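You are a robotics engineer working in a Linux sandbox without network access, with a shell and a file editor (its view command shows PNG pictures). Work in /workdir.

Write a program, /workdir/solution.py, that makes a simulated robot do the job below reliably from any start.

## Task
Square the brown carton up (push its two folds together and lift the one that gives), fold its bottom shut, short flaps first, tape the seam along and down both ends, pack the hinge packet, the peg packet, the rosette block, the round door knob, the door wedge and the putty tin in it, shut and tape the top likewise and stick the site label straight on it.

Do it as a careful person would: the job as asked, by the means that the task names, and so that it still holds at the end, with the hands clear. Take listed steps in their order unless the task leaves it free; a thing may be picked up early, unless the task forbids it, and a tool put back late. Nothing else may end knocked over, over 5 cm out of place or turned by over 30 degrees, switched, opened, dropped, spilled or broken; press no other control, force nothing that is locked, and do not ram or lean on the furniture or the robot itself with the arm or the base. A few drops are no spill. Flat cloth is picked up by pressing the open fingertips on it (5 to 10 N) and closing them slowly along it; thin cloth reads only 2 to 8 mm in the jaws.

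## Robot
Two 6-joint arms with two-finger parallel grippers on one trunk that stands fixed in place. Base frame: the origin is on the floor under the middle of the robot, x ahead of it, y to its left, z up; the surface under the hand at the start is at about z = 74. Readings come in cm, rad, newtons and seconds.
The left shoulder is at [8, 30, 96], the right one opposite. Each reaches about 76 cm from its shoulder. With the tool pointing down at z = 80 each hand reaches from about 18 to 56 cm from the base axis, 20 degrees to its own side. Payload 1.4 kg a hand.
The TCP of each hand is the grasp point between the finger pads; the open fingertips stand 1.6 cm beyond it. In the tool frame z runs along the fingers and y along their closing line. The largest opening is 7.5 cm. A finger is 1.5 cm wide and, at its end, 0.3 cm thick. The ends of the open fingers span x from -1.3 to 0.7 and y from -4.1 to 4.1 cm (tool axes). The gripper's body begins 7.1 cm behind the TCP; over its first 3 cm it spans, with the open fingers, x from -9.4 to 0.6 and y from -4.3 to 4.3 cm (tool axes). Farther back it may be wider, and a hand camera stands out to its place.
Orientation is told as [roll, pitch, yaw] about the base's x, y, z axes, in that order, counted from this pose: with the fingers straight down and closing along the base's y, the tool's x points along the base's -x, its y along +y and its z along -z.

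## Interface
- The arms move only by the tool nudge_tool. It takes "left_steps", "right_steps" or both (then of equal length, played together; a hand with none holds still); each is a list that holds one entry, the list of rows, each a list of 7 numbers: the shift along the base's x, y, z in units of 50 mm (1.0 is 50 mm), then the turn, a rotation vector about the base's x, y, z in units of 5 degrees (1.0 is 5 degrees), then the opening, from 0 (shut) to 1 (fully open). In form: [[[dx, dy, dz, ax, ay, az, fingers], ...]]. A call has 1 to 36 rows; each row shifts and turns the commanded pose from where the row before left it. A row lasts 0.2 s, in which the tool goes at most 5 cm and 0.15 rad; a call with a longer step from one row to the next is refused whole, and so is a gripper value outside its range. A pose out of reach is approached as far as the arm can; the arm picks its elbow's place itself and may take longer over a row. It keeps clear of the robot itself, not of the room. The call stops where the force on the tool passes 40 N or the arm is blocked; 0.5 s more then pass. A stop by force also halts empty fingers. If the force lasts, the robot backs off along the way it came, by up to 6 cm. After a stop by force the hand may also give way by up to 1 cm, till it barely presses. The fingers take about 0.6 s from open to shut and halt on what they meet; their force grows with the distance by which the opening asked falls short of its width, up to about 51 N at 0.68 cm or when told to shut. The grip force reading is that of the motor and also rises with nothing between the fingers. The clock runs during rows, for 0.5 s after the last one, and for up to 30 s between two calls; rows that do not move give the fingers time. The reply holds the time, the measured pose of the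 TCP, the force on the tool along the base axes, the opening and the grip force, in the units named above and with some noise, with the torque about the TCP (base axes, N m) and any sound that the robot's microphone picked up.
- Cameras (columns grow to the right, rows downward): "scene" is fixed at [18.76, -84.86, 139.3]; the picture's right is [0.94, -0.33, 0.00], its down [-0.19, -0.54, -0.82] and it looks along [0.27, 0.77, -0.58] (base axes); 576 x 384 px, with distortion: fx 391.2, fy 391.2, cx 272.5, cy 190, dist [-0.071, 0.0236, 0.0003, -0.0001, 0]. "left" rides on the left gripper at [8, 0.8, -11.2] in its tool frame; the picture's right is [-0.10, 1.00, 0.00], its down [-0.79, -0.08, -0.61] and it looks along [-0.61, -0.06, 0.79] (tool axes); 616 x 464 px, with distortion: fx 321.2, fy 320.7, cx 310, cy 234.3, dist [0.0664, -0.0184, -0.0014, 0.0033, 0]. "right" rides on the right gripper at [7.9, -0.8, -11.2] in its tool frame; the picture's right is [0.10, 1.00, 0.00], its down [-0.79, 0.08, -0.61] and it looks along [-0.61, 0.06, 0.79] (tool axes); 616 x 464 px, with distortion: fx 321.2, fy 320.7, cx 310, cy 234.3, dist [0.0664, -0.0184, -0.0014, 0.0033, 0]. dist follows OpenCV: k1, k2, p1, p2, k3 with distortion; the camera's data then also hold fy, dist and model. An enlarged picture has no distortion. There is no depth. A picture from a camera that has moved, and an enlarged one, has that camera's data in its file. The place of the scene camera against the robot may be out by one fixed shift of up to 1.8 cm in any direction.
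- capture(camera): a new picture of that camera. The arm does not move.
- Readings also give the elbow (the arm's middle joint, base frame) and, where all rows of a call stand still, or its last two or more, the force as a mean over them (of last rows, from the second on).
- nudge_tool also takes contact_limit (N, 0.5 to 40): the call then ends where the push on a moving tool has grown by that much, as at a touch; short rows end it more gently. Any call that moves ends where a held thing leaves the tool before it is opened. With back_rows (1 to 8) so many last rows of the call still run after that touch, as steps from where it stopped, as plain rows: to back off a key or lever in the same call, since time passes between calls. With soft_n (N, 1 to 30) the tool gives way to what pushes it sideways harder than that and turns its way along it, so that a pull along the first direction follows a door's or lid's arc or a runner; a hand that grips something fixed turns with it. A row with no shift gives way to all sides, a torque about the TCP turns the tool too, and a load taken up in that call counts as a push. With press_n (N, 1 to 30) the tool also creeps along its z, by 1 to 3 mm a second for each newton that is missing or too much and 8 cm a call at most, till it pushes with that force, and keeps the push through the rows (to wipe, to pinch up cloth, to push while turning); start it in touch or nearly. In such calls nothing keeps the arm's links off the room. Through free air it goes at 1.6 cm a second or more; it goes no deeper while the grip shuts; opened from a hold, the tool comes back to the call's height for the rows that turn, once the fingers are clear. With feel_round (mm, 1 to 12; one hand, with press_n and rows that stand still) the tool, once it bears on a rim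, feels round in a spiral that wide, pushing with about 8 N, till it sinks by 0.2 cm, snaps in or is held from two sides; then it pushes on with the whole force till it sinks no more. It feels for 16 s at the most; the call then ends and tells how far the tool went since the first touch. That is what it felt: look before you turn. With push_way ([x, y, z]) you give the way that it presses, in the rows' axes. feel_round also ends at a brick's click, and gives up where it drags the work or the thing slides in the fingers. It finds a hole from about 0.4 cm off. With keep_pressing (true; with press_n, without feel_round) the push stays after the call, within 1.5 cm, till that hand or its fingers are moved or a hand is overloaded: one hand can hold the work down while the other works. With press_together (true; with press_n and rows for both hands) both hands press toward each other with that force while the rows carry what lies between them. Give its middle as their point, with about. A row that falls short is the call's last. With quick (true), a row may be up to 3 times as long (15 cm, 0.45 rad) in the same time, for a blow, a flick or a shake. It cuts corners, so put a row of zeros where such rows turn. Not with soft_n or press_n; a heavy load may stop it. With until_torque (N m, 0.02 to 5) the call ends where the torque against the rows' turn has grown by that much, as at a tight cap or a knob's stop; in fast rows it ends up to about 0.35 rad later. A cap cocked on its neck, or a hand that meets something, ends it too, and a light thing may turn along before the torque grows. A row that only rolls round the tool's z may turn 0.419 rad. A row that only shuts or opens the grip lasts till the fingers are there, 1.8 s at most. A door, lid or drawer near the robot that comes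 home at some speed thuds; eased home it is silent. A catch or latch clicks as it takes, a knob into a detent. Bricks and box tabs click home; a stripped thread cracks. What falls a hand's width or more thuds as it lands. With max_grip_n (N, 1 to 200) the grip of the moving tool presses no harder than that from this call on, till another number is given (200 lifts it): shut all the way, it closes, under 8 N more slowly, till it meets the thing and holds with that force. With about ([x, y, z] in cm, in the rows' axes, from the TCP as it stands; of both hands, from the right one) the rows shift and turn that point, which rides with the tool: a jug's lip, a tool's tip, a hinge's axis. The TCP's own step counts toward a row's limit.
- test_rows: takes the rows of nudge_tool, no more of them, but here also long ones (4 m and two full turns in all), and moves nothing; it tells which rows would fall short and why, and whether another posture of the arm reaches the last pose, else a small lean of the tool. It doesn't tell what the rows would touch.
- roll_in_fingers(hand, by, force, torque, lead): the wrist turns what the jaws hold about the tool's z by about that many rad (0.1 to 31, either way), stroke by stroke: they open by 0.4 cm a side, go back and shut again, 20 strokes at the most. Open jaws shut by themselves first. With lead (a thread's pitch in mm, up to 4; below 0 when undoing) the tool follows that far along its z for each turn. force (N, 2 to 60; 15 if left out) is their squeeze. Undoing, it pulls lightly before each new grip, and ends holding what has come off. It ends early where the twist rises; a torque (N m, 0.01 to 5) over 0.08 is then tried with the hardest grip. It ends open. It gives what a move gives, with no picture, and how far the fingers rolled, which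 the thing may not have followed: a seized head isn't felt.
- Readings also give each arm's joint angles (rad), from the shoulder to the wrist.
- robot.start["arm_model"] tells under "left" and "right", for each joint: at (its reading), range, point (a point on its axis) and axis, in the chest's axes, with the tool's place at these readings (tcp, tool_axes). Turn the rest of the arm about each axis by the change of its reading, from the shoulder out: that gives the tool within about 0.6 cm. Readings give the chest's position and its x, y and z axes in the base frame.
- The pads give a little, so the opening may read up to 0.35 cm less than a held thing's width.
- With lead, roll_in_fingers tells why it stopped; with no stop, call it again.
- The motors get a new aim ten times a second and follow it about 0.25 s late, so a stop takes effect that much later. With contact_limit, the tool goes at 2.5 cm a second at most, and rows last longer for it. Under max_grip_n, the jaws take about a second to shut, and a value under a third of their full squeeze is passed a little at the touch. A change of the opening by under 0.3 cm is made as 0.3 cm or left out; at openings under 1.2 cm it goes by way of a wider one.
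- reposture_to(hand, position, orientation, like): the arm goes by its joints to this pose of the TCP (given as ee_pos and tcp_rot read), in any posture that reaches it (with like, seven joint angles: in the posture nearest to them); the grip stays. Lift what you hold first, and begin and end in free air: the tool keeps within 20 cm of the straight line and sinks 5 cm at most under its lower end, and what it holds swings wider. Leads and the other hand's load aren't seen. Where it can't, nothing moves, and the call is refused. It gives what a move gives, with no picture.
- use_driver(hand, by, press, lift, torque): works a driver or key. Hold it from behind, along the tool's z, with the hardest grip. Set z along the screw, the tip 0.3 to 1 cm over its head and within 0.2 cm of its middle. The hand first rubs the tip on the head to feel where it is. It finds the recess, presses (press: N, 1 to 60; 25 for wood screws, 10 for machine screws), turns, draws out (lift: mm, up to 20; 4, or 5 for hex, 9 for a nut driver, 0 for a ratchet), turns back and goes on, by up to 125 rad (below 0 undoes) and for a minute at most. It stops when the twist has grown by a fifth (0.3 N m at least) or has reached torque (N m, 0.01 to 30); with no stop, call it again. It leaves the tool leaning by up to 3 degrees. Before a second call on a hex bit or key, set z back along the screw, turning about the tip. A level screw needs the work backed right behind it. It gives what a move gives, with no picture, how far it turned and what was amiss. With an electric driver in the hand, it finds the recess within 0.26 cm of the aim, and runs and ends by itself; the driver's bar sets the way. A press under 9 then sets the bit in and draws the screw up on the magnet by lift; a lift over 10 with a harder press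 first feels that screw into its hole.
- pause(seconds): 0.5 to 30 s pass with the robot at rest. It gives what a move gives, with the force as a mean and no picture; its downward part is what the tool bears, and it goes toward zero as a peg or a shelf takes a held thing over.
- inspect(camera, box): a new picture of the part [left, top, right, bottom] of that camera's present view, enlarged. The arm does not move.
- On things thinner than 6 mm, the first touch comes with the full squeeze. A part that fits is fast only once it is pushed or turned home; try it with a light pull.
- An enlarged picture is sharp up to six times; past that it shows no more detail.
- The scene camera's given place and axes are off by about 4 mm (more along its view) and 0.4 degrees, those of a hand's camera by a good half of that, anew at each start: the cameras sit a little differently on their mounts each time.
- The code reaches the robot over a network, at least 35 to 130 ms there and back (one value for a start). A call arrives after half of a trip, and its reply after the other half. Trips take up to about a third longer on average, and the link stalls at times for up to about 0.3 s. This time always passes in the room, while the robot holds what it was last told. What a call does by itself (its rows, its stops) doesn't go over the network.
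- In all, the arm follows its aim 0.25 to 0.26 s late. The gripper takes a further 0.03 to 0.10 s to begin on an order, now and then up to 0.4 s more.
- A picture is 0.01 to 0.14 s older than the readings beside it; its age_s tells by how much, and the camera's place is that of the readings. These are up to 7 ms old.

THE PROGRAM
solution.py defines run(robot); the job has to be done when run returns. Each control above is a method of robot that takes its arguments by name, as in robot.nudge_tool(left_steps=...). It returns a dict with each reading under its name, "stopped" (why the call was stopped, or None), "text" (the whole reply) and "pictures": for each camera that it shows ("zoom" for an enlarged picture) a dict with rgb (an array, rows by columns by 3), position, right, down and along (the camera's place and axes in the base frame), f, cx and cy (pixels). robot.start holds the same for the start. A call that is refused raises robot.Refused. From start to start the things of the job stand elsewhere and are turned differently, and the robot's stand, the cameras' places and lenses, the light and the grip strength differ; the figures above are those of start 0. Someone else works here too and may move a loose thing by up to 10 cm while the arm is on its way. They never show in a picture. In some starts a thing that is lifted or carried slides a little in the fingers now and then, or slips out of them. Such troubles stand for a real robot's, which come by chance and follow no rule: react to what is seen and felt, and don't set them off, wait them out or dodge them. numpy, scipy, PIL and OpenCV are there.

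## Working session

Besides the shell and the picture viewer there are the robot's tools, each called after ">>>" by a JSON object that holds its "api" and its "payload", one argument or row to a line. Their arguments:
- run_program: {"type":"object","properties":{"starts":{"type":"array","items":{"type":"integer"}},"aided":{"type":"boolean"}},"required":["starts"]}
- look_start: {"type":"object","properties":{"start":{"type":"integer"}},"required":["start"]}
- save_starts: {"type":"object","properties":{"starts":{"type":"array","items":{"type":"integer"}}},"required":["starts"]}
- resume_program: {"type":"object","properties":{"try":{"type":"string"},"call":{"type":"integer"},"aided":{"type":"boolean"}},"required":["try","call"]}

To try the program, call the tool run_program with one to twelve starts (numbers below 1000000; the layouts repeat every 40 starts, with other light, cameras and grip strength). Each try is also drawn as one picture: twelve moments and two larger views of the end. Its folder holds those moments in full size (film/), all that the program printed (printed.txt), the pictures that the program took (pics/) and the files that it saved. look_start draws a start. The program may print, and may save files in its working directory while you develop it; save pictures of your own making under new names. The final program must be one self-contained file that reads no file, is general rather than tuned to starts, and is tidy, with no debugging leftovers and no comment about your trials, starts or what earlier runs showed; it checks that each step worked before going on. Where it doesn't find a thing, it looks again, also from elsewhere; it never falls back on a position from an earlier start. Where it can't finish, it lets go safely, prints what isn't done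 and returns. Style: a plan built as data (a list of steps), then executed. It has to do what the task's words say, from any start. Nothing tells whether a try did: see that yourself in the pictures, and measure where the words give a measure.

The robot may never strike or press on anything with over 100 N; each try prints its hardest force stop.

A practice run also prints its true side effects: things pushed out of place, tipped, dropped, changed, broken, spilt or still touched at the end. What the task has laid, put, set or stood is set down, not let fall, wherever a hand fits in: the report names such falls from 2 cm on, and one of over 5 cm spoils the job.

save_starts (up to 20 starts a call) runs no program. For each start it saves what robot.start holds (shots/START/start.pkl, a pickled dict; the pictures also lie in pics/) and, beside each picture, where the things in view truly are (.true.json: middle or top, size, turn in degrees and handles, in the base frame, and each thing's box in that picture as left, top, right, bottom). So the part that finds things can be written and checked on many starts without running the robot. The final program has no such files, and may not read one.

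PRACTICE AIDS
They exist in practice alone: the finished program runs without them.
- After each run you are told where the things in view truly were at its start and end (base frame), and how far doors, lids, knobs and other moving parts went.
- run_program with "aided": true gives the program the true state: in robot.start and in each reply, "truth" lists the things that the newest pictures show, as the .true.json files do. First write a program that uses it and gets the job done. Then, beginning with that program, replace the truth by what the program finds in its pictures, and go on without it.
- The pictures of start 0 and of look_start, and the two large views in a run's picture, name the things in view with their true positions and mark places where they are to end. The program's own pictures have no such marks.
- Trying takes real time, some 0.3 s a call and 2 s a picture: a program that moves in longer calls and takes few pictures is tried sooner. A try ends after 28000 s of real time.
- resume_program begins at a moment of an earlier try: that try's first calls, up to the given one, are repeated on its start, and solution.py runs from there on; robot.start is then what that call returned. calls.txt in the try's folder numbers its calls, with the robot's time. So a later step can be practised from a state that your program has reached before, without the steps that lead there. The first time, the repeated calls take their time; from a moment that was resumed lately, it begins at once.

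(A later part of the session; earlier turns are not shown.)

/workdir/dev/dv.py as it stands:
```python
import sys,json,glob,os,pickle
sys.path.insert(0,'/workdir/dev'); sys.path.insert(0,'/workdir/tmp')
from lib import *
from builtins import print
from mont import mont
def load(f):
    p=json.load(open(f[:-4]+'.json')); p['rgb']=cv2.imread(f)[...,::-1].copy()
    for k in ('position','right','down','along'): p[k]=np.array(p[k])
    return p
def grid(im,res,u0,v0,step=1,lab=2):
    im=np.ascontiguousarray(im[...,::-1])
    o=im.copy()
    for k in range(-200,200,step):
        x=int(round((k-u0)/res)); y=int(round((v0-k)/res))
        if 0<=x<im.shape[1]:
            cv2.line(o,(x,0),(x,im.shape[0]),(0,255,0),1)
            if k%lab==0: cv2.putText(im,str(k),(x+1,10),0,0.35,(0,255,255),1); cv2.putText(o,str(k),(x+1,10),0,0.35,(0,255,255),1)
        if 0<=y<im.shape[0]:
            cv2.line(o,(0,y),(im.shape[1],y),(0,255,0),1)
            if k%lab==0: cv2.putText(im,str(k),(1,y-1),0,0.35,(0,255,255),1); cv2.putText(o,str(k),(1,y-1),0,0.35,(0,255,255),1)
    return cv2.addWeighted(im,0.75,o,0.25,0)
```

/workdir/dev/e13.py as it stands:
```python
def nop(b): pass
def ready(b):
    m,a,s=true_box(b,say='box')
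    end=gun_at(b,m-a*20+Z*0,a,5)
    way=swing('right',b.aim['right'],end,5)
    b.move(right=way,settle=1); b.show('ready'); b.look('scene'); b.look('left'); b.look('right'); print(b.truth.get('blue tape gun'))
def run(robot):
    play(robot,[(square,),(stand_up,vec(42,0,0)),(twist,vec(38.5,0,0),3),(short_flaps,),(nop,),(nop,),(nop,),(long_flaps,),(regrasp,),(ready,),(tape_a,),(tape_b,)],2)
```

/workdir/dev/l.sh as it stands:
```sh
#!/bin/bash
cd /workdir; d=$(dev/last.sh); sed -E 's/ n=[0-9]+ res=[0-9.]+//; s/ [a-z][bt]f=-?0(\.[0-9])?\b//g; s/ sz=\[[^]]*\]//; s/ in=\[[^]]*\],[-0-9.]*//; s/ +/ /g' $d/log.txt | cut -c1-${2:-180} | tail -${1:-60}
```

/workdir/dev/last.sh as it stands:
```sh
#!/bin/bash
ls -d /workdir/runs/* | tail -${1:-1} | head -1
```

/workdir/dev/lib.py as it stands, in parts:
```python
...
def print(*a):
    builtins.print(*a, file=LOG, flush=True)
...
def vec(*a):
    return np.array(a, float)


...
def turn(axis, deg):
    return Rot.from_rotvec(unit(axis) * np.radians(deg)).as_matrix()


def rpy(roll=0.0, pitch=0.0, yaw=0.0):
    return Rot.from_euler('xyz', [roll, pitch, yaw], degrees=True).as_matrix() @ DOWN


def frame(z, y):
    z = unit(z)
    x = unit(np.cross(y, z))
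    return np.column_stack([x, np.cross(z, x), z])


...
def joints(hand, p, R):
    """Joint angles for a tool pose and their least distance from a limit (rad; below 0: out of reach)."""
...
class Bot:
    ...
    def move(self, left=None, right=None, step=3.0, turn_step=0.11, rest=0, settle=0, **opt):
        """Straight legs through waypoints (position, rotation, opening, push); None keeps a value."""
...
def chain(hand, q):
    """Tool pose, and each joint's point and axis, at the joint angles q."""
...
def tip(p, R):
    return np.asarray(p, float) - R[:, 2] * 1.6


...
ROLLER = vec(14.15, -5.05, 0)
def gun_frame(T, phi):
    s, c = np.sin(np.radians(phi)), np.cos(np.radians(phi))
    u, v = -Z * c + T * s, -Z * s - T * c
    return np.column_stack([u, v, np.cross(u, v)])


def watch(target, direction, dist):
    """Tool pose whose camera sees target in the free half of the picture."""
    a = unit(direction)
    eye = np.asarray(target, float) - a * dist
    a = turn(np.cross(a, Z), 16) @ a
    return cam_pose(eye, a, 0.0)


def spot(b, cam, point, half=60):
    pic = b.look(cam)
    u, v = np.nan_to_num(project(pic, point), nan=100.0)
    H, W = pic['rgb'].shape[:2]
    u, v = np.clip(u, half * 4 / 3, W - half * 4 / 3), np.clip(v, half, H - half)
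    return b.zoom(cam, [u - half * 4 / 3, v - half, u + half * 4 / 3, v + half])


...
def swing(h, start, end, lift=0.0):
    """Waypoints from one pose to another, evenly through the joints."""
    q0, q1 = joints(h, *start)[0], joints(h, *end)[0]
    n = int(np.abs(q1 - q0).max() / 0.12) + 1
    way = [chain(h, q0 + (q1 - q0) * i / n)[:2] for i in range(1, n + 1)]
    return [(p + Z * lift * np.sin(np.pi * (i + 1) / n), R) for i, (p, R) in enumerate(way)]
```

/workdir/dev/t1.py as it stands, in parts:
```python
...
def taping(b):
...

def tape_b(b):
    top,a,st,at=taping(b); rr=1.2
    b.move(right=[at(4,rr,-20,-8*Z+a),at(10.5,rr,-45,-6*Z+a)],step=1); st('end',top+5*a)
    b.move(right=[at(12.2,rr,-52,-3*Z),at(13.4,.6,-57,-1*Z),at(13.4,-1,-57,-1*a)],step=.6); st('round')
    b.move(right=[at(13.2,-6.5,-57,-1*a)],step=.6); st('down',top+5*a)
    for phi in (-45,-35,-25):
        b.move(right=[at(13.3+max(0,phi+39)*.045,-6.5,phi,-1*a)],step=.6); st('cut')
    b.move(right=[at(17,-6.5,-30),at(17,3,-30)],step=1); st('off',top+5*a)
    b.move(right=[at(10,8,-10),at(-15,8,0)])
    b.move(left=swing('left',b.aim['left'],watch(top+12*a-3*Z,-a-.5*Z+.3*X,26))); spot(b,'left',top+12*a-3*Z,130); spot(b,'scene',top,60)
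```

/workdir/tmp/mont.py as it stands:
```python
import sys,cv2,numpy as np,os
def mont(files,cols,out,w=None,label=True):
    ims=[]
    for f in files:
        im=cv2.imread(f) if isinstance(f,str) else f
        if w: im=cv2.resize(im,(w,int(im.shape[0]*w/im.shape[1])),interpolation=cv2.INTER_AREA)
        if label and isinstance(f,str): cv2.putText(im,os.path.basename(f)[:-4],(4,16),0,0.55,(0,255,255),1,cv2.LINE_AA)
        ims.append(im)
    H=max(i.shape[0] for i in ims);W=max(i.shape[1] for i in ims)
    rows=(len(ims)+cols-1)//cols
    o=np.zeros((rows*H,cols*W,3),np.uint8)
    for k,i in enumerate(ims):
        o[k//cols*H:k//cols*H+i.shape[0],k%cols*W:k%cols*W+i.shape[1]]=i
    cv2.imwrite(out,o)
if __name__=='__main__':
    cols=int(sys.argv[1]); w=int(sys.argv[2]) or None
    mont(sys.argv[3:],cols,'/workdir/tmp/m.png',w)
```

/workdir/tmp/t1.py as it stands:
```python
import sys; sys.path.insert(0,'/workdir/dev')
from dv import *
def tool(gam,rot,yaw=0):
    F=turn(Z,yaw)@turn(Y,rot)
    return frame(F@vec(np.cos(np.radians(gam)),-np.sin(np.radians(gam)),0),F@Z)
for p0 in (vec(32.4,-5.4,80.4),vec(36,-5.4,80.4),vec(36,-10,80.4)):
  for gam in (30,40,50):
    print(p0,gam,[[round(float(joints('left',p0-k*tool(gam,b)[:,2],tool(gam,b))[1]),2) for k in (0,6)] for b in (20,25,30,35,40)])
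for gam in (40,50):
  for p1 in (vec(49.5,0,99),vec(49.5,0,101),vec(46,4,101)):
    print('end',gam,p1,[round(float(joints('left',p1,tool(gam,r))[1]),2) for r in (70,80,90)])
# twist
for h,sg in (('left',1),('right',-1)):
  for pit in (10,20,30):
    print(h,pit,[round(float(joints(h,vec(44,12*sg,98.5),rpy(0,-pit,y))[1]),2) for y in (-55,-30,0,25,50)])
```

>>> {"api": "resume_program", "payload": {
  "try": "039_start0",
  "call": 77,
  "aided": true
}}

```text
start 0: the program ran to its end; ended at 297 s after 89 calls; force stops 0; side effects: site tape gun is still touched; picture: runs/054_start0/film.png
truly, at the start (base frame, cm): brown carton middle [43.5, 4.0, 74.2], turned -90.0 degrees; hinge packet middle [35.1, 28.1, 75.4], turned -179.0 degrees; brown carton inside top [39.0, 4.0, 82.8], turned -90.0 degrees; peg packet middle [32.9, 41.0, 75.7], turned -21.0 degrees; rosette block middle [62.6, 12.4, 75.2], turned -23.0 degrees; round door knob middle [46.6, 30.4, 75.9], turned 103.0 degrees; door wedge middle [59.4, 23.2, 75.5], turned -88.0 degrees; putty tin middle [63.4, 35.5, 75.7], turned -34.0 degrees; site label middle [42.0, -50.0, 81.5], turned -90.0 degrees; brown carton back bottom flap middle [34.1, -13.0, 75.2], turned to 0.0 degrees (shut 90.0, open 0.0); brown carton front bottom flap middle [34.1, 4.0, 74.2], turned to 0.0 degrees (shut 90.0, open 0.0); brown carton left bottom flap middle [34.5, 7.5, 74.9], turned to 0.0 degrees (shut 90.0, open 0.0); brown carton right bottom flap middle [34.5, -16.5, 74.5], turned to -0.0 degrees (shut 90.0, open 0.0); brown carton back wall middle [43.5, -13.0, 75.2], turned to 178.0 degrees (shut 90.0, open 0.0); brown carton left wall middle [43.5, 7.5, 74.9], turned to 2.0 degrees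 (shut 90.0, open 0.0); brown carton right wall middle [43.5, -16.5, 74.5], turned to 2.0 degrees (shut 90.0, open 0.0)
truly, at the end (base frame, cm): brown carton middle [31.5, -5.2, 87.6], turned -86.0 degrees; hinge packet middle [35.1, 28.1, 75.4], turned -179.0 degrees; brown carton inside top [40.1, -4.6, 92.1], turned -86.0 degrees; peg packet middle [32.9, 41.0, 75.7], turned -21.0 degrees; rosette block middle [62.7, 12.4, 75.2], turned -22.0 degrees; door wedge middle [59.4, 23.2, 75.5], turned -88.0 degrees; site label middle [42.0, -50.0, 81.5], turned -90.0 degrees; blue tape gun middle [40.7, -25.6, 115.1], turned -12.0 degrees; brown carton left wall middle [39.3, 7.2, 87.6], turned to 87.8 degrees (shut 90.0, open 0.0); brown carton left bottom flap middle [39.5, 2.9, 92.2], turned to 91.2 degrees (shut 90.0, open 0.0); brown carton left top flap middle [39.3, 7.2, 78.7], turned to 0.0 degrees (shut 90.0, open 0.0); brown carton front bottom flap middle [35.8, -4.9, 92.7], turned to 90.3 degrees (shut 90.0, open 0.0); brown carton back bottom flap middle [44.5, -5.0, 92.7], turned to 90.3 degrees (shut 90.0, open 0.0); brown carton back wall middle [48.8, -4.7, 87.6], turned to 92.2 degrees (shut 90.0, open 0.0); brown carton front top flap middle [31.5, -5.2, 78.3], turned to 0.8 degrees (shut 90.0, open 0.0); brown carton right bottom flap middle [40.8, -12.8, 92.3], turned to 90.2 degrees (shut 90.0, open 0.0)
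truly, parts that move: brown carton back bottom flap turns from 90 (shut) to 0 (open) degrees: 0 at the start, -1.6 to 90.3 on the way, 90.3 at the end; brown carton front bottom flap turns from 90 (shut) to 0 (open) degrees: 0 at the start, 0 to 90.3 on the way, 90.3 at the end; brown carton left bottom flap turns from 90 (shut) to 0 (open) degrees: 0 at the start, 0 to 91.4 on the way, 91.2 at the end; brown carton right bottom flap turns from 90 (shut) to 0 (open) degrees: -0 at the start, -0 to 90.6 on the way, 90.2 at the end; brown carton back wall turns from 90 (shut) to 0 (open) degrees: 178 at the start, 91.6 to 178 on the way, 92.2 at the end; brown carton left wall turns from 90 (shut) to 0 (open) degrees: 2 at the start, 2 to 88.4 on the way, 87.8 at the end; brown carton right wall turns from 90 (shut) to 0 (open) degrees: 2 at the start, 2 to 88.4 on the way, 87.8 at the end; brown carton right top flap turns from 90 (shut) to 0 (open) degrees: 0.1 at the start, 0.1 to 0.1 on the way, 0.1 at the end
```

```bash
cd /workdir; dev/l.sh 70 150 | grep -v '^\['; d=$(dev/last.sh); python3 tmp/mont.py 3 480 $(ls $d/pics/*zoom*.png | tail -6)
```

```text
 !! taken || stopped: None
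resumed /workdir/runs/039_start0/state.pkl 172.8 0.31
<start> m=[38.76 -0.07 87.6 ] a=94/-0.00 s=2/-0.00 th=88 btf=1 fbf=1 lbf=91 rbf=90
<pre> m=[38.76 -0.07 87.6 ] a=94/-0.00 s=2/-0.00 th=88 btf=1 fbf=1 lbf=91 rbf=90
<pinch> m=[38.98 -0.06 87.69] a=94/-0.00 s=2/-0.01 th=88 bbf=-2 btf=1 fbf=3 lbf=91 rbf=90
<A> m=[38.95 -3.95 87.66] a=101/0.01 s=9/-0.01 th=88 bbf=63 fbf=69 lbf=91 rbf=90
<back> m=[38.62 -3.24 89.2 ] a=103/0.04 s=11/0.13 th=88 bbf=54 fbf=50 ftf=-9 lbf=91 rbf=90
<out> m=[38.16 -3.33 88.94] a=103/0.04 s=11/0.10 th=88 bbf=54 fbf=50 ftf=-3 lbf=91 rbf=90
<hook> m=[38.22 -3.42 88.7 ] a=102/0.04 s=10/0.07 th=88 bbf=54 fbf=50 ftf=1 lbf=91 rbf=90
<62> m=[40.02 -4.07 87.59] a=95/-0.01 s=2/-0.01 th=88 bbf=58 fbf=52 ftf=3 lbf=91 rbf=90
<rout> m=[40. -4.4 87.92] a=94/-0.03 s=2/-0.01 th=88 bbf=73 fbf=66 ftf=2 lbf=91 rbf=90
<hold> m=[39.99 -4.77 87.58] a=94/-0.00 s=2/0.00 th=88 bbf=90 btf=1 fbf=90 ftf=2 lbf=91 rbf=90
== 7 long_flaps done at t=200.5
gun unseen
gun [45.9, -35.3, 76.9] 5.0 0
gun [45.9, -35.1, 76.9] 4.0 1
gun [30.6, -40.3, 76.9] -89.0 0
gun [31.2, -40.4, 76.9] -90.0 0
== 8 regrasp done at t=229.9
<box> m=[40.1 -4.75 87.54] a=94/-0.00 s=2/-0.00 th=88 bbf=90 fbf=90 lbf=91 rbf=90
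{'name': 'blue tape gun', 'centre': [41.9, -31.0, 99.7], 'size': [30.7, 12.5, 5.8], 'yaw': 126.0, 'tilt': 86, 'foot_top_z': [83.7, 115.7], 'handles': 
== 9 ready done at t=237.3
<box> m=[40.07 -4.77 87.57] a=94/-0.00 s=2/-0.01 th=88 bbf=90 fbf=90 ftf=2 lbf=91 rbf=90
near read [-16.3 -0.1 -5.7] true [-16.8 -1.9 -7.5] phi 8 P [-3. -0.7 2.3] m [0. 0. 0.] [0. 0. 0.] [90, 90]
near read [-15.8 0.3 -4.2] true [-16.1 -1. -6.4] phi 9 P [ 4.4 1.8 -3.8] m [0. 0. 0.] [0. 0. 0.] [90, 90]
near read [-14.9 1.1 -3.1] true [-15.3 -0.3 -5.3] phi 9 P [-0.2 -0.1 -0.6] m [0. 0. 0.] [0. 0. 0.] [90, 90]
touch read [-12.3 0.5 -3.9] true [-13.6 -1. -6.2] phi 8 P [-3.5 3.1 2.4] m [0. 0. 0.] [0. 0. 0.] [90, 90]
 !! heard: rip, rip, rip || stopped: None
top read [-3.8 1.1 2.6] true [-5.5 0.6 1.1] phi -5 P [-1.1 1.4 -8.6] m [ 0.1 0. -0. ] [0. 0. 0.] [90, 90]
 !! heard: rip || stopped: None
free read [-3.7 1.1 2.7] true [-5.5 0.8 1.1] phi -5 P [-1.1 1.4 -8.6] m [ 0.1 0.1 -0. ] [-0. -0. 0.01] [90, 90]
== 10 tape_a done at t=262.8
 !! heard: rip, rip, rip, rip, rip || stopped: None
end read [11.2 0.4 1.1] true [9.2 1.4 1.2] phi -48 P [-0.2 0.3 -3.5] m [ 0.1 0.1 -0. ] [-0. -0. 0.01] [90, 90]
round read [12.5 0.4 1.2] true [11.2 1.5 1.4] phi -63 P [ 0. -0.5 -0.1] m [ 0.1 0.1 -0. ] [-0. -0. 0.01] [90, 90]
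down read [10.7 0.7 0.4] true [9.5 1.9 1.3] phi -73 P [ 0.7 0.1 -5.9] m [ 0.1 0.1 -0. ] [-0. -0. 0.01] [90, 90]
cut read [10. 1.5 0.6] true [8.6 2.6 1.2] phi -63 P [ 0.3 0.1 -8.7] m [ 0.1 0.1 -0. ] [-0. -0. 0.01] [90, 90]
cut read [9.9 1.7 0.8] true [8.2 2.8 1.3] phi -51 P [ 0.6 0.6 -11.2] m [ 0.1 0.1 -0. ] [0. 0. 0.01] [90, 90]
cut read [10. 2.1 1.2] true [7.9 3. 1.3] phi -40 P [ 0.7 2.1 -13.8] m [ 0.1 0.1 -0. ] [-0. -0. 0.01] [90, 90]
off read [16.7 0.8 4. ] true [14.6 1.9 3.2] phi -37 P [-0.4 -0.1 -0.2] m [ 0.1 -0.1 -0. ] [-0. -0. 0.01] [90, 90]
 !! heard: snap || stopped: None
== 11 tape_b done at t=296.6
```

View /workdir/tmp/m.png

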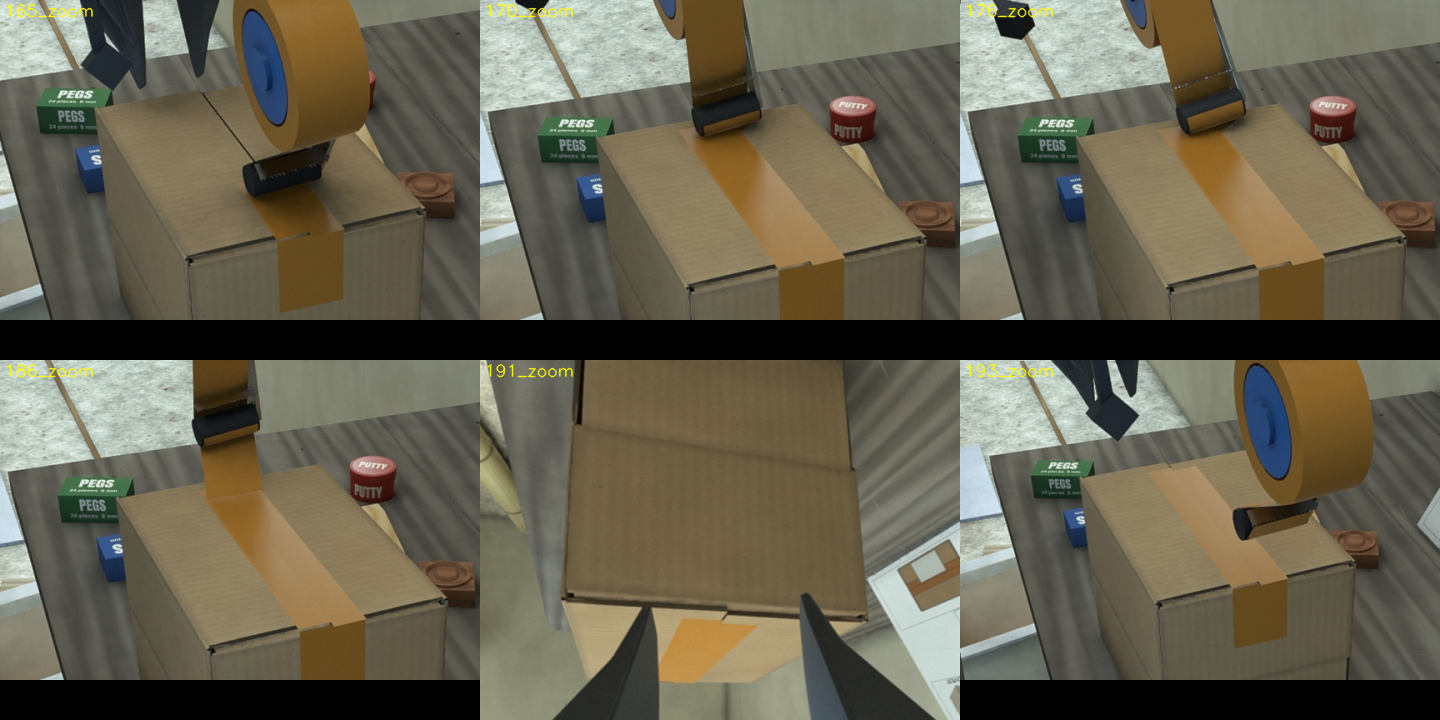

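```bash
cd /workdir; awk '$2>=262 && $2<266' runs/054_start0/calls.txt; python3 - <<'E'
s=open('dev/t1.py').read()
s=s[:s.index("def tape_b")]+'''def tape_b(b):
    top,a,st,at=taping(b); rr=1.2
    b.move(right=[at(4,rr,-5,-7*Z+a),at(12,rr,-15,-6*Z+a)],step=1); st('end')
    b.move(right=[at(13,rr+.5,-15),at(17,2,-30),at(17,1,-55)],step=1.5,settle=1); t,G=st('air')
    b.memo['off']=b.memo['off']+top+17*a+Z-t; print(b.memo['off'])
    b.move(right=[at(15.5,-2,-55)],step=1); st('low',top+5*a)
    for y in (14,13,12):
        b.move(right=[at(y,-2,-55)],step=.5); st('in')
    for y,z in ((11.5,-4),(11,-6)):
        b.move(right=[at(y,z,-55)],step=.5); st('down')
    for phi in (-45,-35,-25):
        b.move(right=[at(11+max(0,phi+39)*.045,-6,phi)],step=.6); st('cut')
    b.move(right=[at(16,-6,-25),at(16,3,-25)],step=1); st('off',top+5*a)
    b.move(right=[at(10,8,-10),at(-15,8,0)])
    b.move(left=swing('left',b.aim['left'],watch(top+12*a-3*Z,-a-.5*Z+.3*X,26))); spot(b,'left',top+12*a-3*Z,130); spot(b,'scene',top,60)
'''
open('dev/t1.py','w').write(s)
E
dev/mk.sh dev/s1.py dev/s2.py dev/s3.py dev/t1.py dev/e13.py
```

```text
140 262.8 s nudge_tool
short_flaps: margin 0.06 right [ 39.5 -18.4 103.5] [ 0.05  0.27  1.4   1.47  0.7  -1.57] body gap 28.4
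long_flaps: margin 0.05 right [ 43.2 -17.7  96.6] [-0.06  0.07  2.34  0.04  0.31 -2.  ] body gap 21.9
tape_b: margin -0.0 right [ 31.   27.2 111. ] [ 1.43  1.25  0.24 -0.    2.83 -1.02] body gap 13.4
dry ok, t=201
```

```bash
cd /workdir; cat > tmp/sc.py <<'E'
import sys; sys.path.insert(0,'/workdir/dev')
from dv import *
gp=vec(-7.2,-1.7,.2); gR=rpy(0,0,180)
def at(top,a,y,z,phi,tw=0):
    G=turn(Z,tw)@gun_frame(a,phi); return top+a*y+Z*(z+2)+G@(gp-ROLLER),G@gR
a=turn(Z,4)@Y; top=vec(40.5,-4.77,93)
for tw in (0,8,15):
  for phi in (-30,-45,-52):
    print(tw,phi,[round(joints('right',*at(top,a,y,z,phi,tw))[1],2) for y,z in ((14,1),(16,1),(17.5,1),(16,-2),(17.5,-2),(15,-6))])
E
python3 tmp/sc.py
```

```text
0 -30 [np.float64(0.35), np.float64(0.34), np.float64(0.23), np.float64(0.34), np.float64(0.33), np.float64(0.34)]
0 -45 [np.float64(0.13), np.float64(-0.22), np.float64(-0.48), np.float64(0.0), np.float64(-0.26), np.float64(0.3)]
0 -52 [np.float64(-0.13), np.float64(-0.48), np.float64(-0.75), np.float64(-0.29), np.float64(-0.57), np.float64(0.1)]
8 -30 [np.float64(0.49), np.float64(0.47), np.float64(0.46), np.float64(0.47), np.float64(0.46), np.float64(0.48)]
8 -45 [np.float64(0.43), np.float64(0.34), np.float64(0.08), np.float64(0.42), np.float64(0.3), np.float64(0.42)]
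8 -52 [np.float64(0.41), np.float64(0.1), np.float64(-0.17), np.float64(0.3), np.float64(0.03), np.float64(0.41)]
15 -30 [np.float64(0.61), np.float64(0.6), np.float64(0.58), np.float64(0.6), np.float64(0.58), np.float64(0.6)]
15 -45 [np.float64(0.54), np.float64(0.53), np.float64(0.52), np.float64(0.53), np.float64(0.52), np.float64(0.53)]
15 -52 [np.float64(0.52), np.float64(0.5), np.float64(0.37), np.float64(0.5), np.float64(0.5), np.float64(0.51)]
```

```bash
cd /workdir; python3 - <<'E'
s=open('dev/t1.py').read()
s=s.replace("    b.move(right=[at(13,rr+.5,-15),at(17,2,-30),at(17,1,-55)],step=1.5,settle=1); t,G=st('air')\n    b.memo['off']=b.memo['off']+top+17*a+Z-t","    b.memo['C']=turn(Z,11)@b.memo['C']\n    b.move(right=[at(13,rr+.5,-15),at(16,2,-30),at(16,1,-48)],step=1.5,settle=1); t,G=st('air')\n    b.memo['off']=b.memo['off']+top+16*a+Z-t").replace("-55)","-50)").replace("at(15.5,-2","at(15,-2")
open('dev/t1.py','w').write(s)
E
dev/mk.sh dev/s1.py dev/s2.py dev/s3.py dev/t1.py dev/e13.py
```

```text
short_flaps: margin 0.06 right [ 39.5 -18.4 103.5] [ 0.05  0.27  1.4   1.47  0.7  -1.57] body gap 28.4
long_flaps: margin 0.05 right [ 43.2 -17.7  96.6] [-0.06  0.07  2.34  0.04  0.31 -2.  ] body gap 21.9
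dry ok, t=199
```

>>> {"api": "resume_program", "payload": {
  "try": "054_start0",
  "call": 140,
  "aided": true
}}

```text
start 0: the program ran to its end; ended at 300 s after 35 calls; force stops 0; side effects: site tape gun is still touched; picture: runs/055_start0/film.png
truly, at the start (base frame, cm): brown carton middle [43.5, 4.0, 74.2], turned -90.0 degrees; hinge packet middle [35.1, 28.1, 75.4], turned -179.0 degrees; brown carton inside top [39.0, 4.0, 82.8], turned -90.0 degrees; peg packet middle [32.9, 41.0, 75.7], turned -21.0 degrees; rosette block middle [62.6, 12.4, 75.2], turned -23.0 degrees; round door knob middle [46.6, 30.4, 75.9], turned 103.0 degrees; door wedge middle [59.4, 23.2, 75.5], turned -88.0 degrees; putty tin middle [63.4, 35.5, 75.7], turned -34.0 degrees; site label middle [42.0, -50.0, 81.5], turned -90.0 degrees; brown carton back bottom flap middle [34.1, -13.0, 75.2], turned to 0.0 degrees (shut 90.0, open 0.0); brown carton front bottom flap middle [34.1, 4.0, 74.2], turned to 0.0 degrees (shut 90.0, open 0.0); brown carton left bottom flap middle [34.5, 7.5, 74.9], turned to 0.0 degrees (shut 90.0, open 0.0); brown carton right bottom flap middle [34.5, -16.5, 74.5], turned to -0.0 degrees (shut 90.0, open 0.0); brown carton back wall middle [43.5, -13.0, 75.2], turned to 178.0 degrees (shut 90.0, open 0.0); brown carton left wall middle [43.5, 7.5, 74.9], turned to 2.0 degrees (shut 90.0, open 0.0); brown carton right wall middle [43.5, -16.5, 74.5], turned to 2.0 degrees (shut 90.0, open 0.0)
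truly, at the end (base frame, cm): brown carton middle [31.7, -9.6, 87.6], turned -83.0 degrees; hinge packet middle [35.1, 28.1, 75.4], turned -179.0 degrees; brown carton inside top [40.3, -8.6, 92.1], turned -83.0 degrees; peg packet middle [32.9, 41.0, 75.7], turned -21.0 degrees; rosette block middle [62.7, 12.4, 75.2], turned -22.0 degrees; round door knob middle [46.6, 30.4, 75.9], turned 103.0 degrees; door wedge middle [59.4, 23.2, 75.5], turned -88.0 degrees; site label middle [42.0, -50.0, 81.5], turned -90.0 degrees; blue tape gun middle [40.1, -24.1, 114.1], turned -8.0 degrees; brown carton left wall middle [38.9, 3.2, 87.6], turned to 87.8 degrees (shut 90.0, open 0.0); brown carton left bottom flap middle [39.3, -1.1, 92.3], turned to 90.8 degrees (shut 90.0, open 0.0); brown carton left top flap middle [38.9, 3.2, 78.7], turned to 0.0 degrees (shut 90.0, open 0.0); brown carton front bottom flap middle [36.0, -9.1, 92.7], turned to 90.3 degrees (shut 90.0, open 0.0); brown carton back bottom flap middle [44.7, -8.7, 92.7], turned to 90.1 degrees (shut 90.0, open 0.0); brown carton right bottom flap middle [41.4, -16.7, 92.3], turned to 90.1 degrees (shut 90.0, open 0.0); brown carton back wall middle [49.0, -8.2, 87.6], turned to 92.2 degrees (shut 90.0, open 0.0)
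truly, parts that move: brown carton back bottom flap turns from 90 (shut) to 0 (open) degrees: 0 at the start, -1.6 to 90.3 on the way, 90.1 at the end; brown carton front bottom flap turns from 90 (shut) to 0 (open) degrees: 0 at the start, 0 to 90.3 on the way, 90.3 at the end; brown carton left bottom flap turns from 90 (shut) to 0 (open) degrees: 0 at the start, 0 to 91.4 on the way, 90.8 at the end; brown carton right bottom flap turns from 90 (shut) to 0 (open) degrees: -0 at the start, -0 to 90.6 on the way, 90.1 at the end; brown carton back wall turns from 90 (shut) to 0 (open) degrees: 178 at the start, 91.6 to 178 on the way, 92.2 at the end; brown carton left wall turns from 90 (shut) to 0 (open) degrees: 2 at the start, 2 to 88.4 on the way, 87.8 at the end; brown carton right wall turns from 90 (shut) to 0 (open) degrees: 2 at the start, 2 to 88.4 on the way, 87.8 at the end; brown carton right top flap turns from 90 (shut) to 0 (open) degrees: 0.1 at the start, 0.1 to 0.1 on the way, 0.1 at the end
```

```bash
cd /workdir; dev/l.sh 70 150 | grep -v '^\['; d=$(dev/last.sh); python3 tmp/mont.py 2 560 $(ls $d/pics/*zoom*.png | tail -4)
```

```text
resumed /workdir/runs/054_start0/state.pkl 262.8 0.04
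 !! heard: rip, rip, rip, rip || stopped: None
end read [12. 0.6 2.2] true [9.8 1.2 1.2] phi -20 P [-0.4 0.4 -5.3] m [ 0. 0. -0.] [0. 0. 0.] [90, 90]
air read [15.4 1.1 2.8] true [13.9 2.1 2.6] phi -53 P [-0.7 0.1 -0. ] m [ 0. 0. -0.] [-0. -0. 0.01] [90, 90]
low read [16.8 -1.3 -1.9] true [15. 0. -2.] phi -55 P [ 0. -0.2 -0.2] m [ 0.1 0.1 -0. ] [-0. -0. 0.01] [90, 90]
in read [15.5 -1.3 -3. ] true [13.9 -0.2 -3. ] phi -56 P [-0.3 0.2 0.6] m [ 0. 0.1 -0. ] [0. 0. 0.01] [90, 90]
in read [15.1 -1.1 -2.7] true [13.6 0. -3.1] phi -55 P [-0.4 -0.3 0.6] m [-0. -0.4 0. ] [-0. -0. 0.01] [90, 90]
in read [14. -1.2 -2.8] true [12.4 0. -3. ] phi -55 P [-0.4 -0.3 0.7] m [ 0. -1.4 -0. ] [-0.02 -0. 0.01] [90, 90]
down read [13.8 -1. -4.1] true [12.3 0.2 -4.3] phi -53 P [-0.4 -0.6 0. ] m [ 0. -1.7 0. ] [-0.02 -0. 0.01] [90, 90]
down read [13.3 -1. -5.9] true [11.7 0.1 -6.1] phi -53 P [-0.4 -0.6 -0.1] m [ 0. -2.3 -0. ] [-0.03 -0. 0.01] [90, 90]
cut read [12.8 -1. -6.4] true [11.1 0.1 -6.9] phi -49 P [-0.5 -0.2 -0.1] m [ 0.1 -2.8 -0. ] [-0.03 -0. 0.01] [90, 90]
cut read [13.3 -0.9 -6.3] true [11.2 0.1 -6.9] phi -40 P [-0.6 -0.4 -0.1] m [ 0.2 -3.2 -0. ] [-0.04 -0. 0.01] [90, 90]
cut read [13.9 -0.7 -6. ] true [12. 0. -7.2] phi -28 P [-1. -0.4 -0.4] m [ 0.3 -4.1 -0. ] [-0.05 -0.01 0.01] [90, 90]
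 !! heard: snap || stopped: None
off read [18.1 -0.8 2.5] true [15.9 0.1 1.3] phi -29 P [-0.5 -0.4 -0.4] m [ 0.3 -4.1 -0. ] [-0.05 -0.01 0.01] [90, 90]
== 11 tape_b done at t=299.7
```

View /workdir/tmp/m.png

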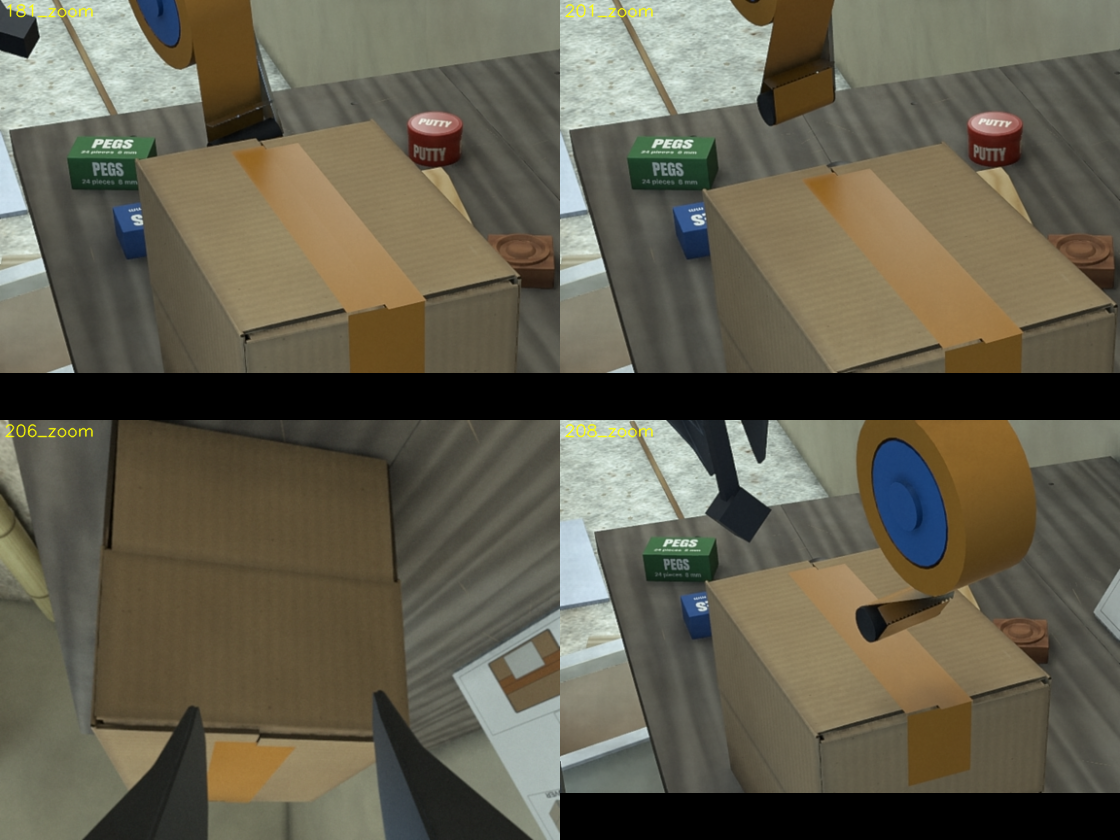

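```bash
cd /workdir; cat > dev/geo.py <<'E'
import sys; sys.path.insert(0,'/workdir/dev')
from dv import *
def end_on(out,beta):
    z=-Z*np.cos(np.radians(beta))-out*np.sin(np.radians(beta))
    return frame(z,np.cross(out,Z))
HAND=np.array([(0,0,1,.8),(-.6,0,-.5,1.5),(-1.5,0,-2.5,2.3),(-4.5,0,-4.5,2.3),(-1.5,2,-6.5,2.5),(-1.5,-2,-6.5,2.5),(-7,2,-6.5,2.5),(-7,-2,-6.5,2.5),(-4.4,0,-10,3),(-4.4,0,-13.5,3),(-4.4,0,-17,3.2),(8,0,-11.2,1.7),(4,0,-11,.8),(1,0,-11,.8)])
def balls(h,p,R):
    q,mg=joints(h,p,R); _,_,P,A=chain(h,q); sg=1 if h=='left' else -1
    seg=lambda a,b,r,n:[(*(a+(b-a)*t),r) for t in np.linspace(0,1,n)]
    B=[(*(p+R@v[:3]),v[3]) for v in HAND]+seg(P[4],P[4]+A[4]*sg*7.3,3.1,3)+seg(P[3],P[3]+A[4]*sg*7,3.3,2)+seg(P[2],P[3],4.3,6)+seg(P[1],P[2],4.6,6)+[(*P[2],5.5),(*P[0],6)]
    return np.array(B),mg
def gap(A,B): return (np.linalg.norm(A[:,None,:3]-B[None,:,:3],axis=2)-A[:,None,3]-B[None,:,3]).min()
GUN=np.array([(u,-1.7,0,1.9) for u in (-14,-11,-8,-5)]+[(3.4+2.8*np.cos(t),.8+2.8*np.sin(t),0,3.3) for t in np.arange(6)*1.047]+[(10,-3,0,3),(14.15,-5,1.5,1.4),(14.15,-5,-1.5,1.4)])
def gunballs(top,a,y,z,phi,gp,gR):
    G=gun_frame(a,phi); o=top+a*y+Z*z-G@ROLLER
    B,mg=balls('right',o+G@gp+Z,G@gR)
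    return np.vstack([B,np.column_stack([o+GUN[:,:3]@G.T,GUN[:,3]])]),mg
E
cat > tmp/sc.py <<'E'
import sys; sys.path.insert(0,'/workdir/dev')
from geo import *
import itertools
gp=vec(-7.2,-1.7,.2)
zt=float(sys.argv[1])
for yaw in (10,20,30,45):
  a=turn(Z,yaw)@Y; s=np.cross(a,Z)
  for x in (38,43,48):
    row=[]
    for y in (-4,-10,-16,-22):
      top=vec(x,y,zt); best=(-9,)
      Rs=[]
      for pitch in (0,-15):
        W=[gunballs(top,a,*w,gp,rpy(0,pitch,180)) for w in ((-15,-5,8),(-11,1.2,0),(10,1.2,-30),(14,1,-52),(14,-6,-52))]
        mg=min(w[1] for w in W)
        if mg>.08: Rs.append((np.vstack([w[0] for w in W[3:]]),pitch))
      if not Rs: row.append('      --      '); continue
      for yc,lean,az in itertools.product((-6,2,10),(25,45,60),range(-30,181,35)):
        d=turn(Z,yaw+az)@X
        for roll in (0,90,-90):
          R=end_on(d,lean)@turn(Z,roll)
          p=tip(top+a*yc+s*6.5,R)
          if joints('left',p,R)[1]<.1: continue
          L,_=balls('left',p,R)
          for B,pitch in Rs:
            g=gap(L,B)
            if g>best[0]: best=(g,yc,lean,az,pitch)
      row.append('%4.1f %-14s'%(best[0],','.join(map(str,best[1:]))))
    print(yaw,x,' | '.join(row))
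E
time python3 tmp/sc.py 93
```

```text
10 38 -1.6 10,25,110,-15  | -2.2 2,25,145,-15   | -1.5 10,45,180,-15  | -2.7 10,25,110,-15 
10 43 -3.0 10,45,110,-15  | -3.1 10,25,110,-15  | -3.5 10,60,75,-15   | -3.3 10,60,75,0    
10 48 -3.5 2,60,145,-15   | -3.1 10,45,110,-15  | -4.3 10,45,145,-15  | -4.0 2,60,110,-15  
20 38 -0.7 2,45,145,-15   | -0.4 10,45,75,-15   | -1.6 10,25,110,0    | -0.6 10,60,40,0    
20 43 -1.9 2,25,145,-15   | -1.7 10,45,75,-15   | -2.2 10,25,110,-15  | -2.6 10,60,75,0    
20 48 -2.7 10,25,145,-15  | -2.2 10,25,145,-15  | -2.6 10,60,75,0     | -2.6 10,60,75,0    
30 38 -0.5 10,45,75,-15   | -0.1 10,25,75,-15   |  1.4 10,60,40,0     |  3.8 10,60,40,0    
30 43 -0.4 10,45,75,-15   | -1.3 10,25,110,0    | -0.3 10,60,40,0     |  2.1 10,60,40,0    
30 48 -1.1 10,45,75,-15   | -2.1 10,25,110,0    | -2.6 10,60,75,0     | -1.6 10,60,75,0    
45 38  2.6 10,60,40,0     |  4.7 2,60,40,0      |  7.8 -6,60,40,0     |  7.5 2,60,40,0     
45 43  2.3 10,60,40,0     |  4.3 10,60,40,0     |  4.9 2,60,40,0      |  7.5 2,60,40,0     
45 48  0.8 10,60,40,0     |  3.1 10,60,40,0     |  4.3 10,60,40,0     |  4.3 10,60,40,0    
real	0m2.639s
user	0m2.741s
sys	0m0.032s
```

```bash
cd /workdir; cat > tmp/sc.py <<'E'
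import sys; sys.path.insert(0,'/workdir/dev')
from geo import *
def pin(h,fl,top,a,psi,beta,y=8.5,r=6):
    sg=1 if h=='left' else -1; side=np.cross(a,Z)*fl; c,sn=np.cos(np.radians(psi)),np.sin(np.radians(psi))
    R=turn(np.cross(side,Z),psi)@end_on(a*sg,beta); return joints(h,tip(top+side*8.6+r*(Z*c-side*sn)+a*sg*y,R),R)[1]
for zt in (92.8,84.4):
  print('z',zt,' cols y=0,-4,-8,-12,-16; each: left near[0..62], right far[0..62], right far at 62')
  for yaw in (5,12,20,30,40):
    a=turn(Z,yaw)@Y
    for x in (36,41,46):
      row=[]
      for y in (0,-4,-8,-12,-16):
        top=vec(x,y,zt)
        f=lambda h,fl,ps,bs:'%2d'%max(-9,round(10*max(min(pin(h,fl,top,a,p,be) for p in ps) for be in bs)))
        row.append(f('left',-1,(0,30,62),(58,65,72,80))+f('right',1,(0,30,62),(55,62,70))+f('right',1,(62,),(55,62,70)))
      print('%2d'%yaw,x,' | '.join(row))
E
python3 tmp/sc.py
```

```text
z 92.8  cols y=0,-4,-8,-12,-16; each: left near[0..62], right far[0..62], right far at 62
 5 36  1 4 4 |  2 2 4 |  3 1 4 |  4-1 2 |  5-2-2
 5 41  1 3 6 |  2 1 5 |  2-1 4 |  3-3 2 |  4-6 0
 5 46  0-2 6 |  1-4 5 |  2-6 4 |  3-7 3 |  4-9 1
12 36  2 1 5 |  3 0 4 |  4-2 2 |  4-3-1 |  5-6-5
12 41  2-2 5 |  3-4 4 |  4-5 2 |  5-6 0 |  6-7-4
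12 46  2-9 5 |  2-9 4 |  3-9 2 |  4-9 0 |  5-9-3
20 36  3-4 4 |  4-5 2 |  5-6-1 |  6-7-5 |  6-9-4
20 41  3-9 3 |  4-9 2 |  4-9-1 |  5-9-4 |  6-9-5
20 46  3-9 3 |  4-9 2 |  5-9-1 |  6-9-4 |  6-9-7
30 36  4-9 1 |  4-8-2 |  5-7-5 |  6-9-5 |  7-8-5
30 41  4-9 0 |  5-9-3 |  6-9-5 |  7-9-7 |  8-9-5
30 46  4-9 0 |  5-9-3 |  6-9-6 |  7-9-8 |  7-9-7
40 36  4-9-4 |  4-9-6 |  5-9-6 |  6-9-5 |  7-9-6
40 41  5-9-5 |  6-9-8 |  7-9-6 |  7-9-7 |  8-9-6
40 46  5-9-6 |  7-9-8 |  7-9-8 |  8-9-8 |  8-9-8
z 84.4  cols y=0,-4,-8,-12,-16; each: left near[0..62], right far[0..62], right far at 62
 5 36  2 3 3 |  2 3 3 |  2 3 3 |  3 2 2 |  4-2-2
 5 41  1 5 5 |  2 4 5 |  2 2 4 |  3 1 2 |  4-1 0
 5 46  1 3 6 |  2 1 5 |  2-1 4 |  3-3 3 |  4-4 1
12 36  2 4 4 |  2 3 4 |  3 2 2 |  4-1-1 |  5-6-5
12 41  2 2 5 |  3 1 4 |  3 0 2 |  4-2 0 |  4-4-4
12 46  2-5 5 |  2-5 4 |  3-6 2 |  4-7 0 |  4-9-3
20 36  2 1 4 |  3 0 2 |  4-1-1 |  5-5-5 |  5-7-4
20 41  2-3 3 |  3-3 2 |  4-4-1 |  4-5-4 |  5-8-4
20 46  3-9 3 |  3-9 2 |  4-9-1 |  5-9-4 |  6-9-5
30 36  3-4 1 |  4-5-2 |  5-6-5 |  6-8-4 |  6-8-4
30 41  3-9 0 |  4-9-3 |  5-9-5 |  6-9-5 |  6-9-5
30 46  3-9 0 |  4-9-3 |  5-9-6 |  6-9-8 |  6-9-6
40 36  3-9-4 |  3-9-5 |  4-9-5 |  4-7-5 |  4-9-4
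40 41  4-9-5 |  5-9-7 |  5-9-6 |  5-9-5 |  6-9-6
40 46  5-9-6 |  6-9-8 |  6-9-7 |  7-9-8 |  7-9-6
```

```bash
cd /workdir; python3 -c "
import json
d=json.load(open('shots/0/pics/000_left.true.json'))
print({k:v for k,v in d.items() if k!='things'})
for t in d['things']: print(t)
print(json.load(open('shots/0/pics/000_left.json')))
"; python3 tmp/mont.py 4 390 shots/{1,2,3,4}/pics/000_scene.png shots/{1,2,3,4}/pics/000_left.png shots/{1,2,3,4}/pics/000_right.png
```

```text
{'time_s': 0.0}
{'name': 'brown carton', 'centre': [43.5, 4.0, 74.2], 'size': [24.0, 10.1, 0.4], 'yaw': -90.0, 'tilt': 0, 'foot_top_z': [74.0, 74.3], 'box': [12, 140, 209, 217]}
{'name': 'hinge packet', 'centre': [35.1, 28.1, 75.4], 'size': [8.0, 4.8, 2.8], 'yaw': -179.0, 'tilt': 0, 'foot_top_z': [74.0, 76.8], 'box': [261, 47, 327, 151]}
{'name': 'brown carton inside', 'top': [39.0, 4.0, 82.8], 'size': [22.8, 15.8], 'yaw': -90.0}
{'name': 'peg packet', 'centre': [32.9, 41.0, 75.7], 'size': [7.5, 4.5, 3.4], 'yaw': -21.0, 'tilt': 0, 'foot_top_z': [74.0, 77.4], 'box': [396, -6, 505, 117]}
{'name': 'rosette block', 'centre': [62.6, 12.4, 75.2], 'size': [5.6, 5.6, 2.4], 'yaw': -23.0, 'tilt': 0, 'foot_top_z': [74.0, 76.4]}
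{'name': 'round door knob', 'centre': [46.6, 30.4, 75.9], 'size': [4.8, 4.8, 3.9], 'yaw': 103.0, 'tilt': 0, 'foot_top_z': [74.0, 77.9], 'box': [306, 184, 350, 233]}
{'name': 'door wedge', 'centre': [59.4, 23.2, 75.5], 'size': [8.4, 3.6, 3.0], 'yaw': -88.0, 'tilt': 0, 'foot_top_z': [74.0, 77.0], 'box': [249, 273, 312, 308]}
{'name': 'putty tin', 'centre': [63.4, 35.5, 75.7], 'size': [5.4, 5.4, 3.4], 'yaw': -34.0, 'tilt': 0, 'foot_top_z': [74.0, 77.4], 'box': [351, 287, 392, 331]}
{'name': 'site label', 'centre': [42.0, -50.0, 81.5], 'size': [7.6, 11.4, 0.0], 'yaw': -90.0, 'tilt': 0, 'foot_top_z': [81.4, 81.6]}
{'name': 'brown carton back bottom flap', 'centre': [34.1, -13.0, 75.2], 'handles': [[30.6, -16.9, 75.2]], 'moves': 'turns', 'axis': [0.0, -1.0, 0.0], 'pivot': [38.4, -13.0, 75.2], 'now': 0.0, 'shut_open': [90.0, 0.0], 'box': [-7, 127, 12, 161]}
{'name': 'brown carton front bottom flap', 'centre': [34.1, 4.0, 74.2], 'handles': [[30.6, 7.9, 74.2]], 'moves': 'turns', 'axis': [0.0, 1.0, 0.0], 'pivot': [38.4, 4.0, 74.2], 'now': 0.0, 'shut_open': [90.0, 0.0], 'box': [-9, 42, 182, 159]}
{'name': 'brown carton left bottom flap', 'centre': [34.5, 7.5, 74.9], 'handles': [[31.0, 4.8, 75.0]], 'moves': 'turns', 'axis': [0.0, -1.0, 0.03], 'pivot': [38.8, 7.5, 74.9], 'now': 0.0, 'shut_open': [90.0, 0.0], 'box': [-9, 48, 182, 164]}
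{'name': 'brown carton right bottom flap', 'centre': [34.5, -16.5, 74.5], 'handles': [[31.0, -13.8, 74.4]], 'moves': 'turns', 'axis': [0.0, 1.0, -0.03], 'pivot': [38.8, -16.5, 74.5], 'now': -0.0, 'shut_open': [90.0, 0.0]}
{'name': 'brown carton back wall', 'centre': [43.5, -13.0, 75.2], 'moves': 'turns', 'axis': [-1.0, 0.0, 0.0], 'pivot': [43.5, -25.0, 75.0], 'now': 178.0, 'shut_open': [90.0, 0.0], 'box': [-7, 157, 69, 245]}
{'name': 'brown carton left wall', 'centre': [43.5, 7.5, 74.9], 'moves': 'turns', 'axis': [-1.0, 0.0, 0.0], 'pivot': [43.5, -1.0, 75.0], 'now': 2.0, 'shut_open': [90.0, 0.0], 'box': [17, 145, 208, 238]}
{'name': 'brown carton right wall', 'centre': [43.5, -16.5, 74.5], 'moves': 'turns', 'axis': [-1.0, 0.0, 0.0], 'pivot': [43.5, -8.0, 74.3], 'now': 2.0, 'shut_open': [90.0, 0.0]}
{'position': [27.37, 30.23, 106.98], 'right': [0.1005, 0.9949, 0.0077], 'down': [0.7837, -0.084, 0.6156], 'along': [0.613, -0.0558, -0.7881], 'f': 321.2, 'cx': 310.0, 'cy': 234.3, 'fy': 320.7, 'dist': [0.0664, -0.0184, -0.0014, 0.0033, 0], 'model': 'radial', 'age_s': 0.02}
```

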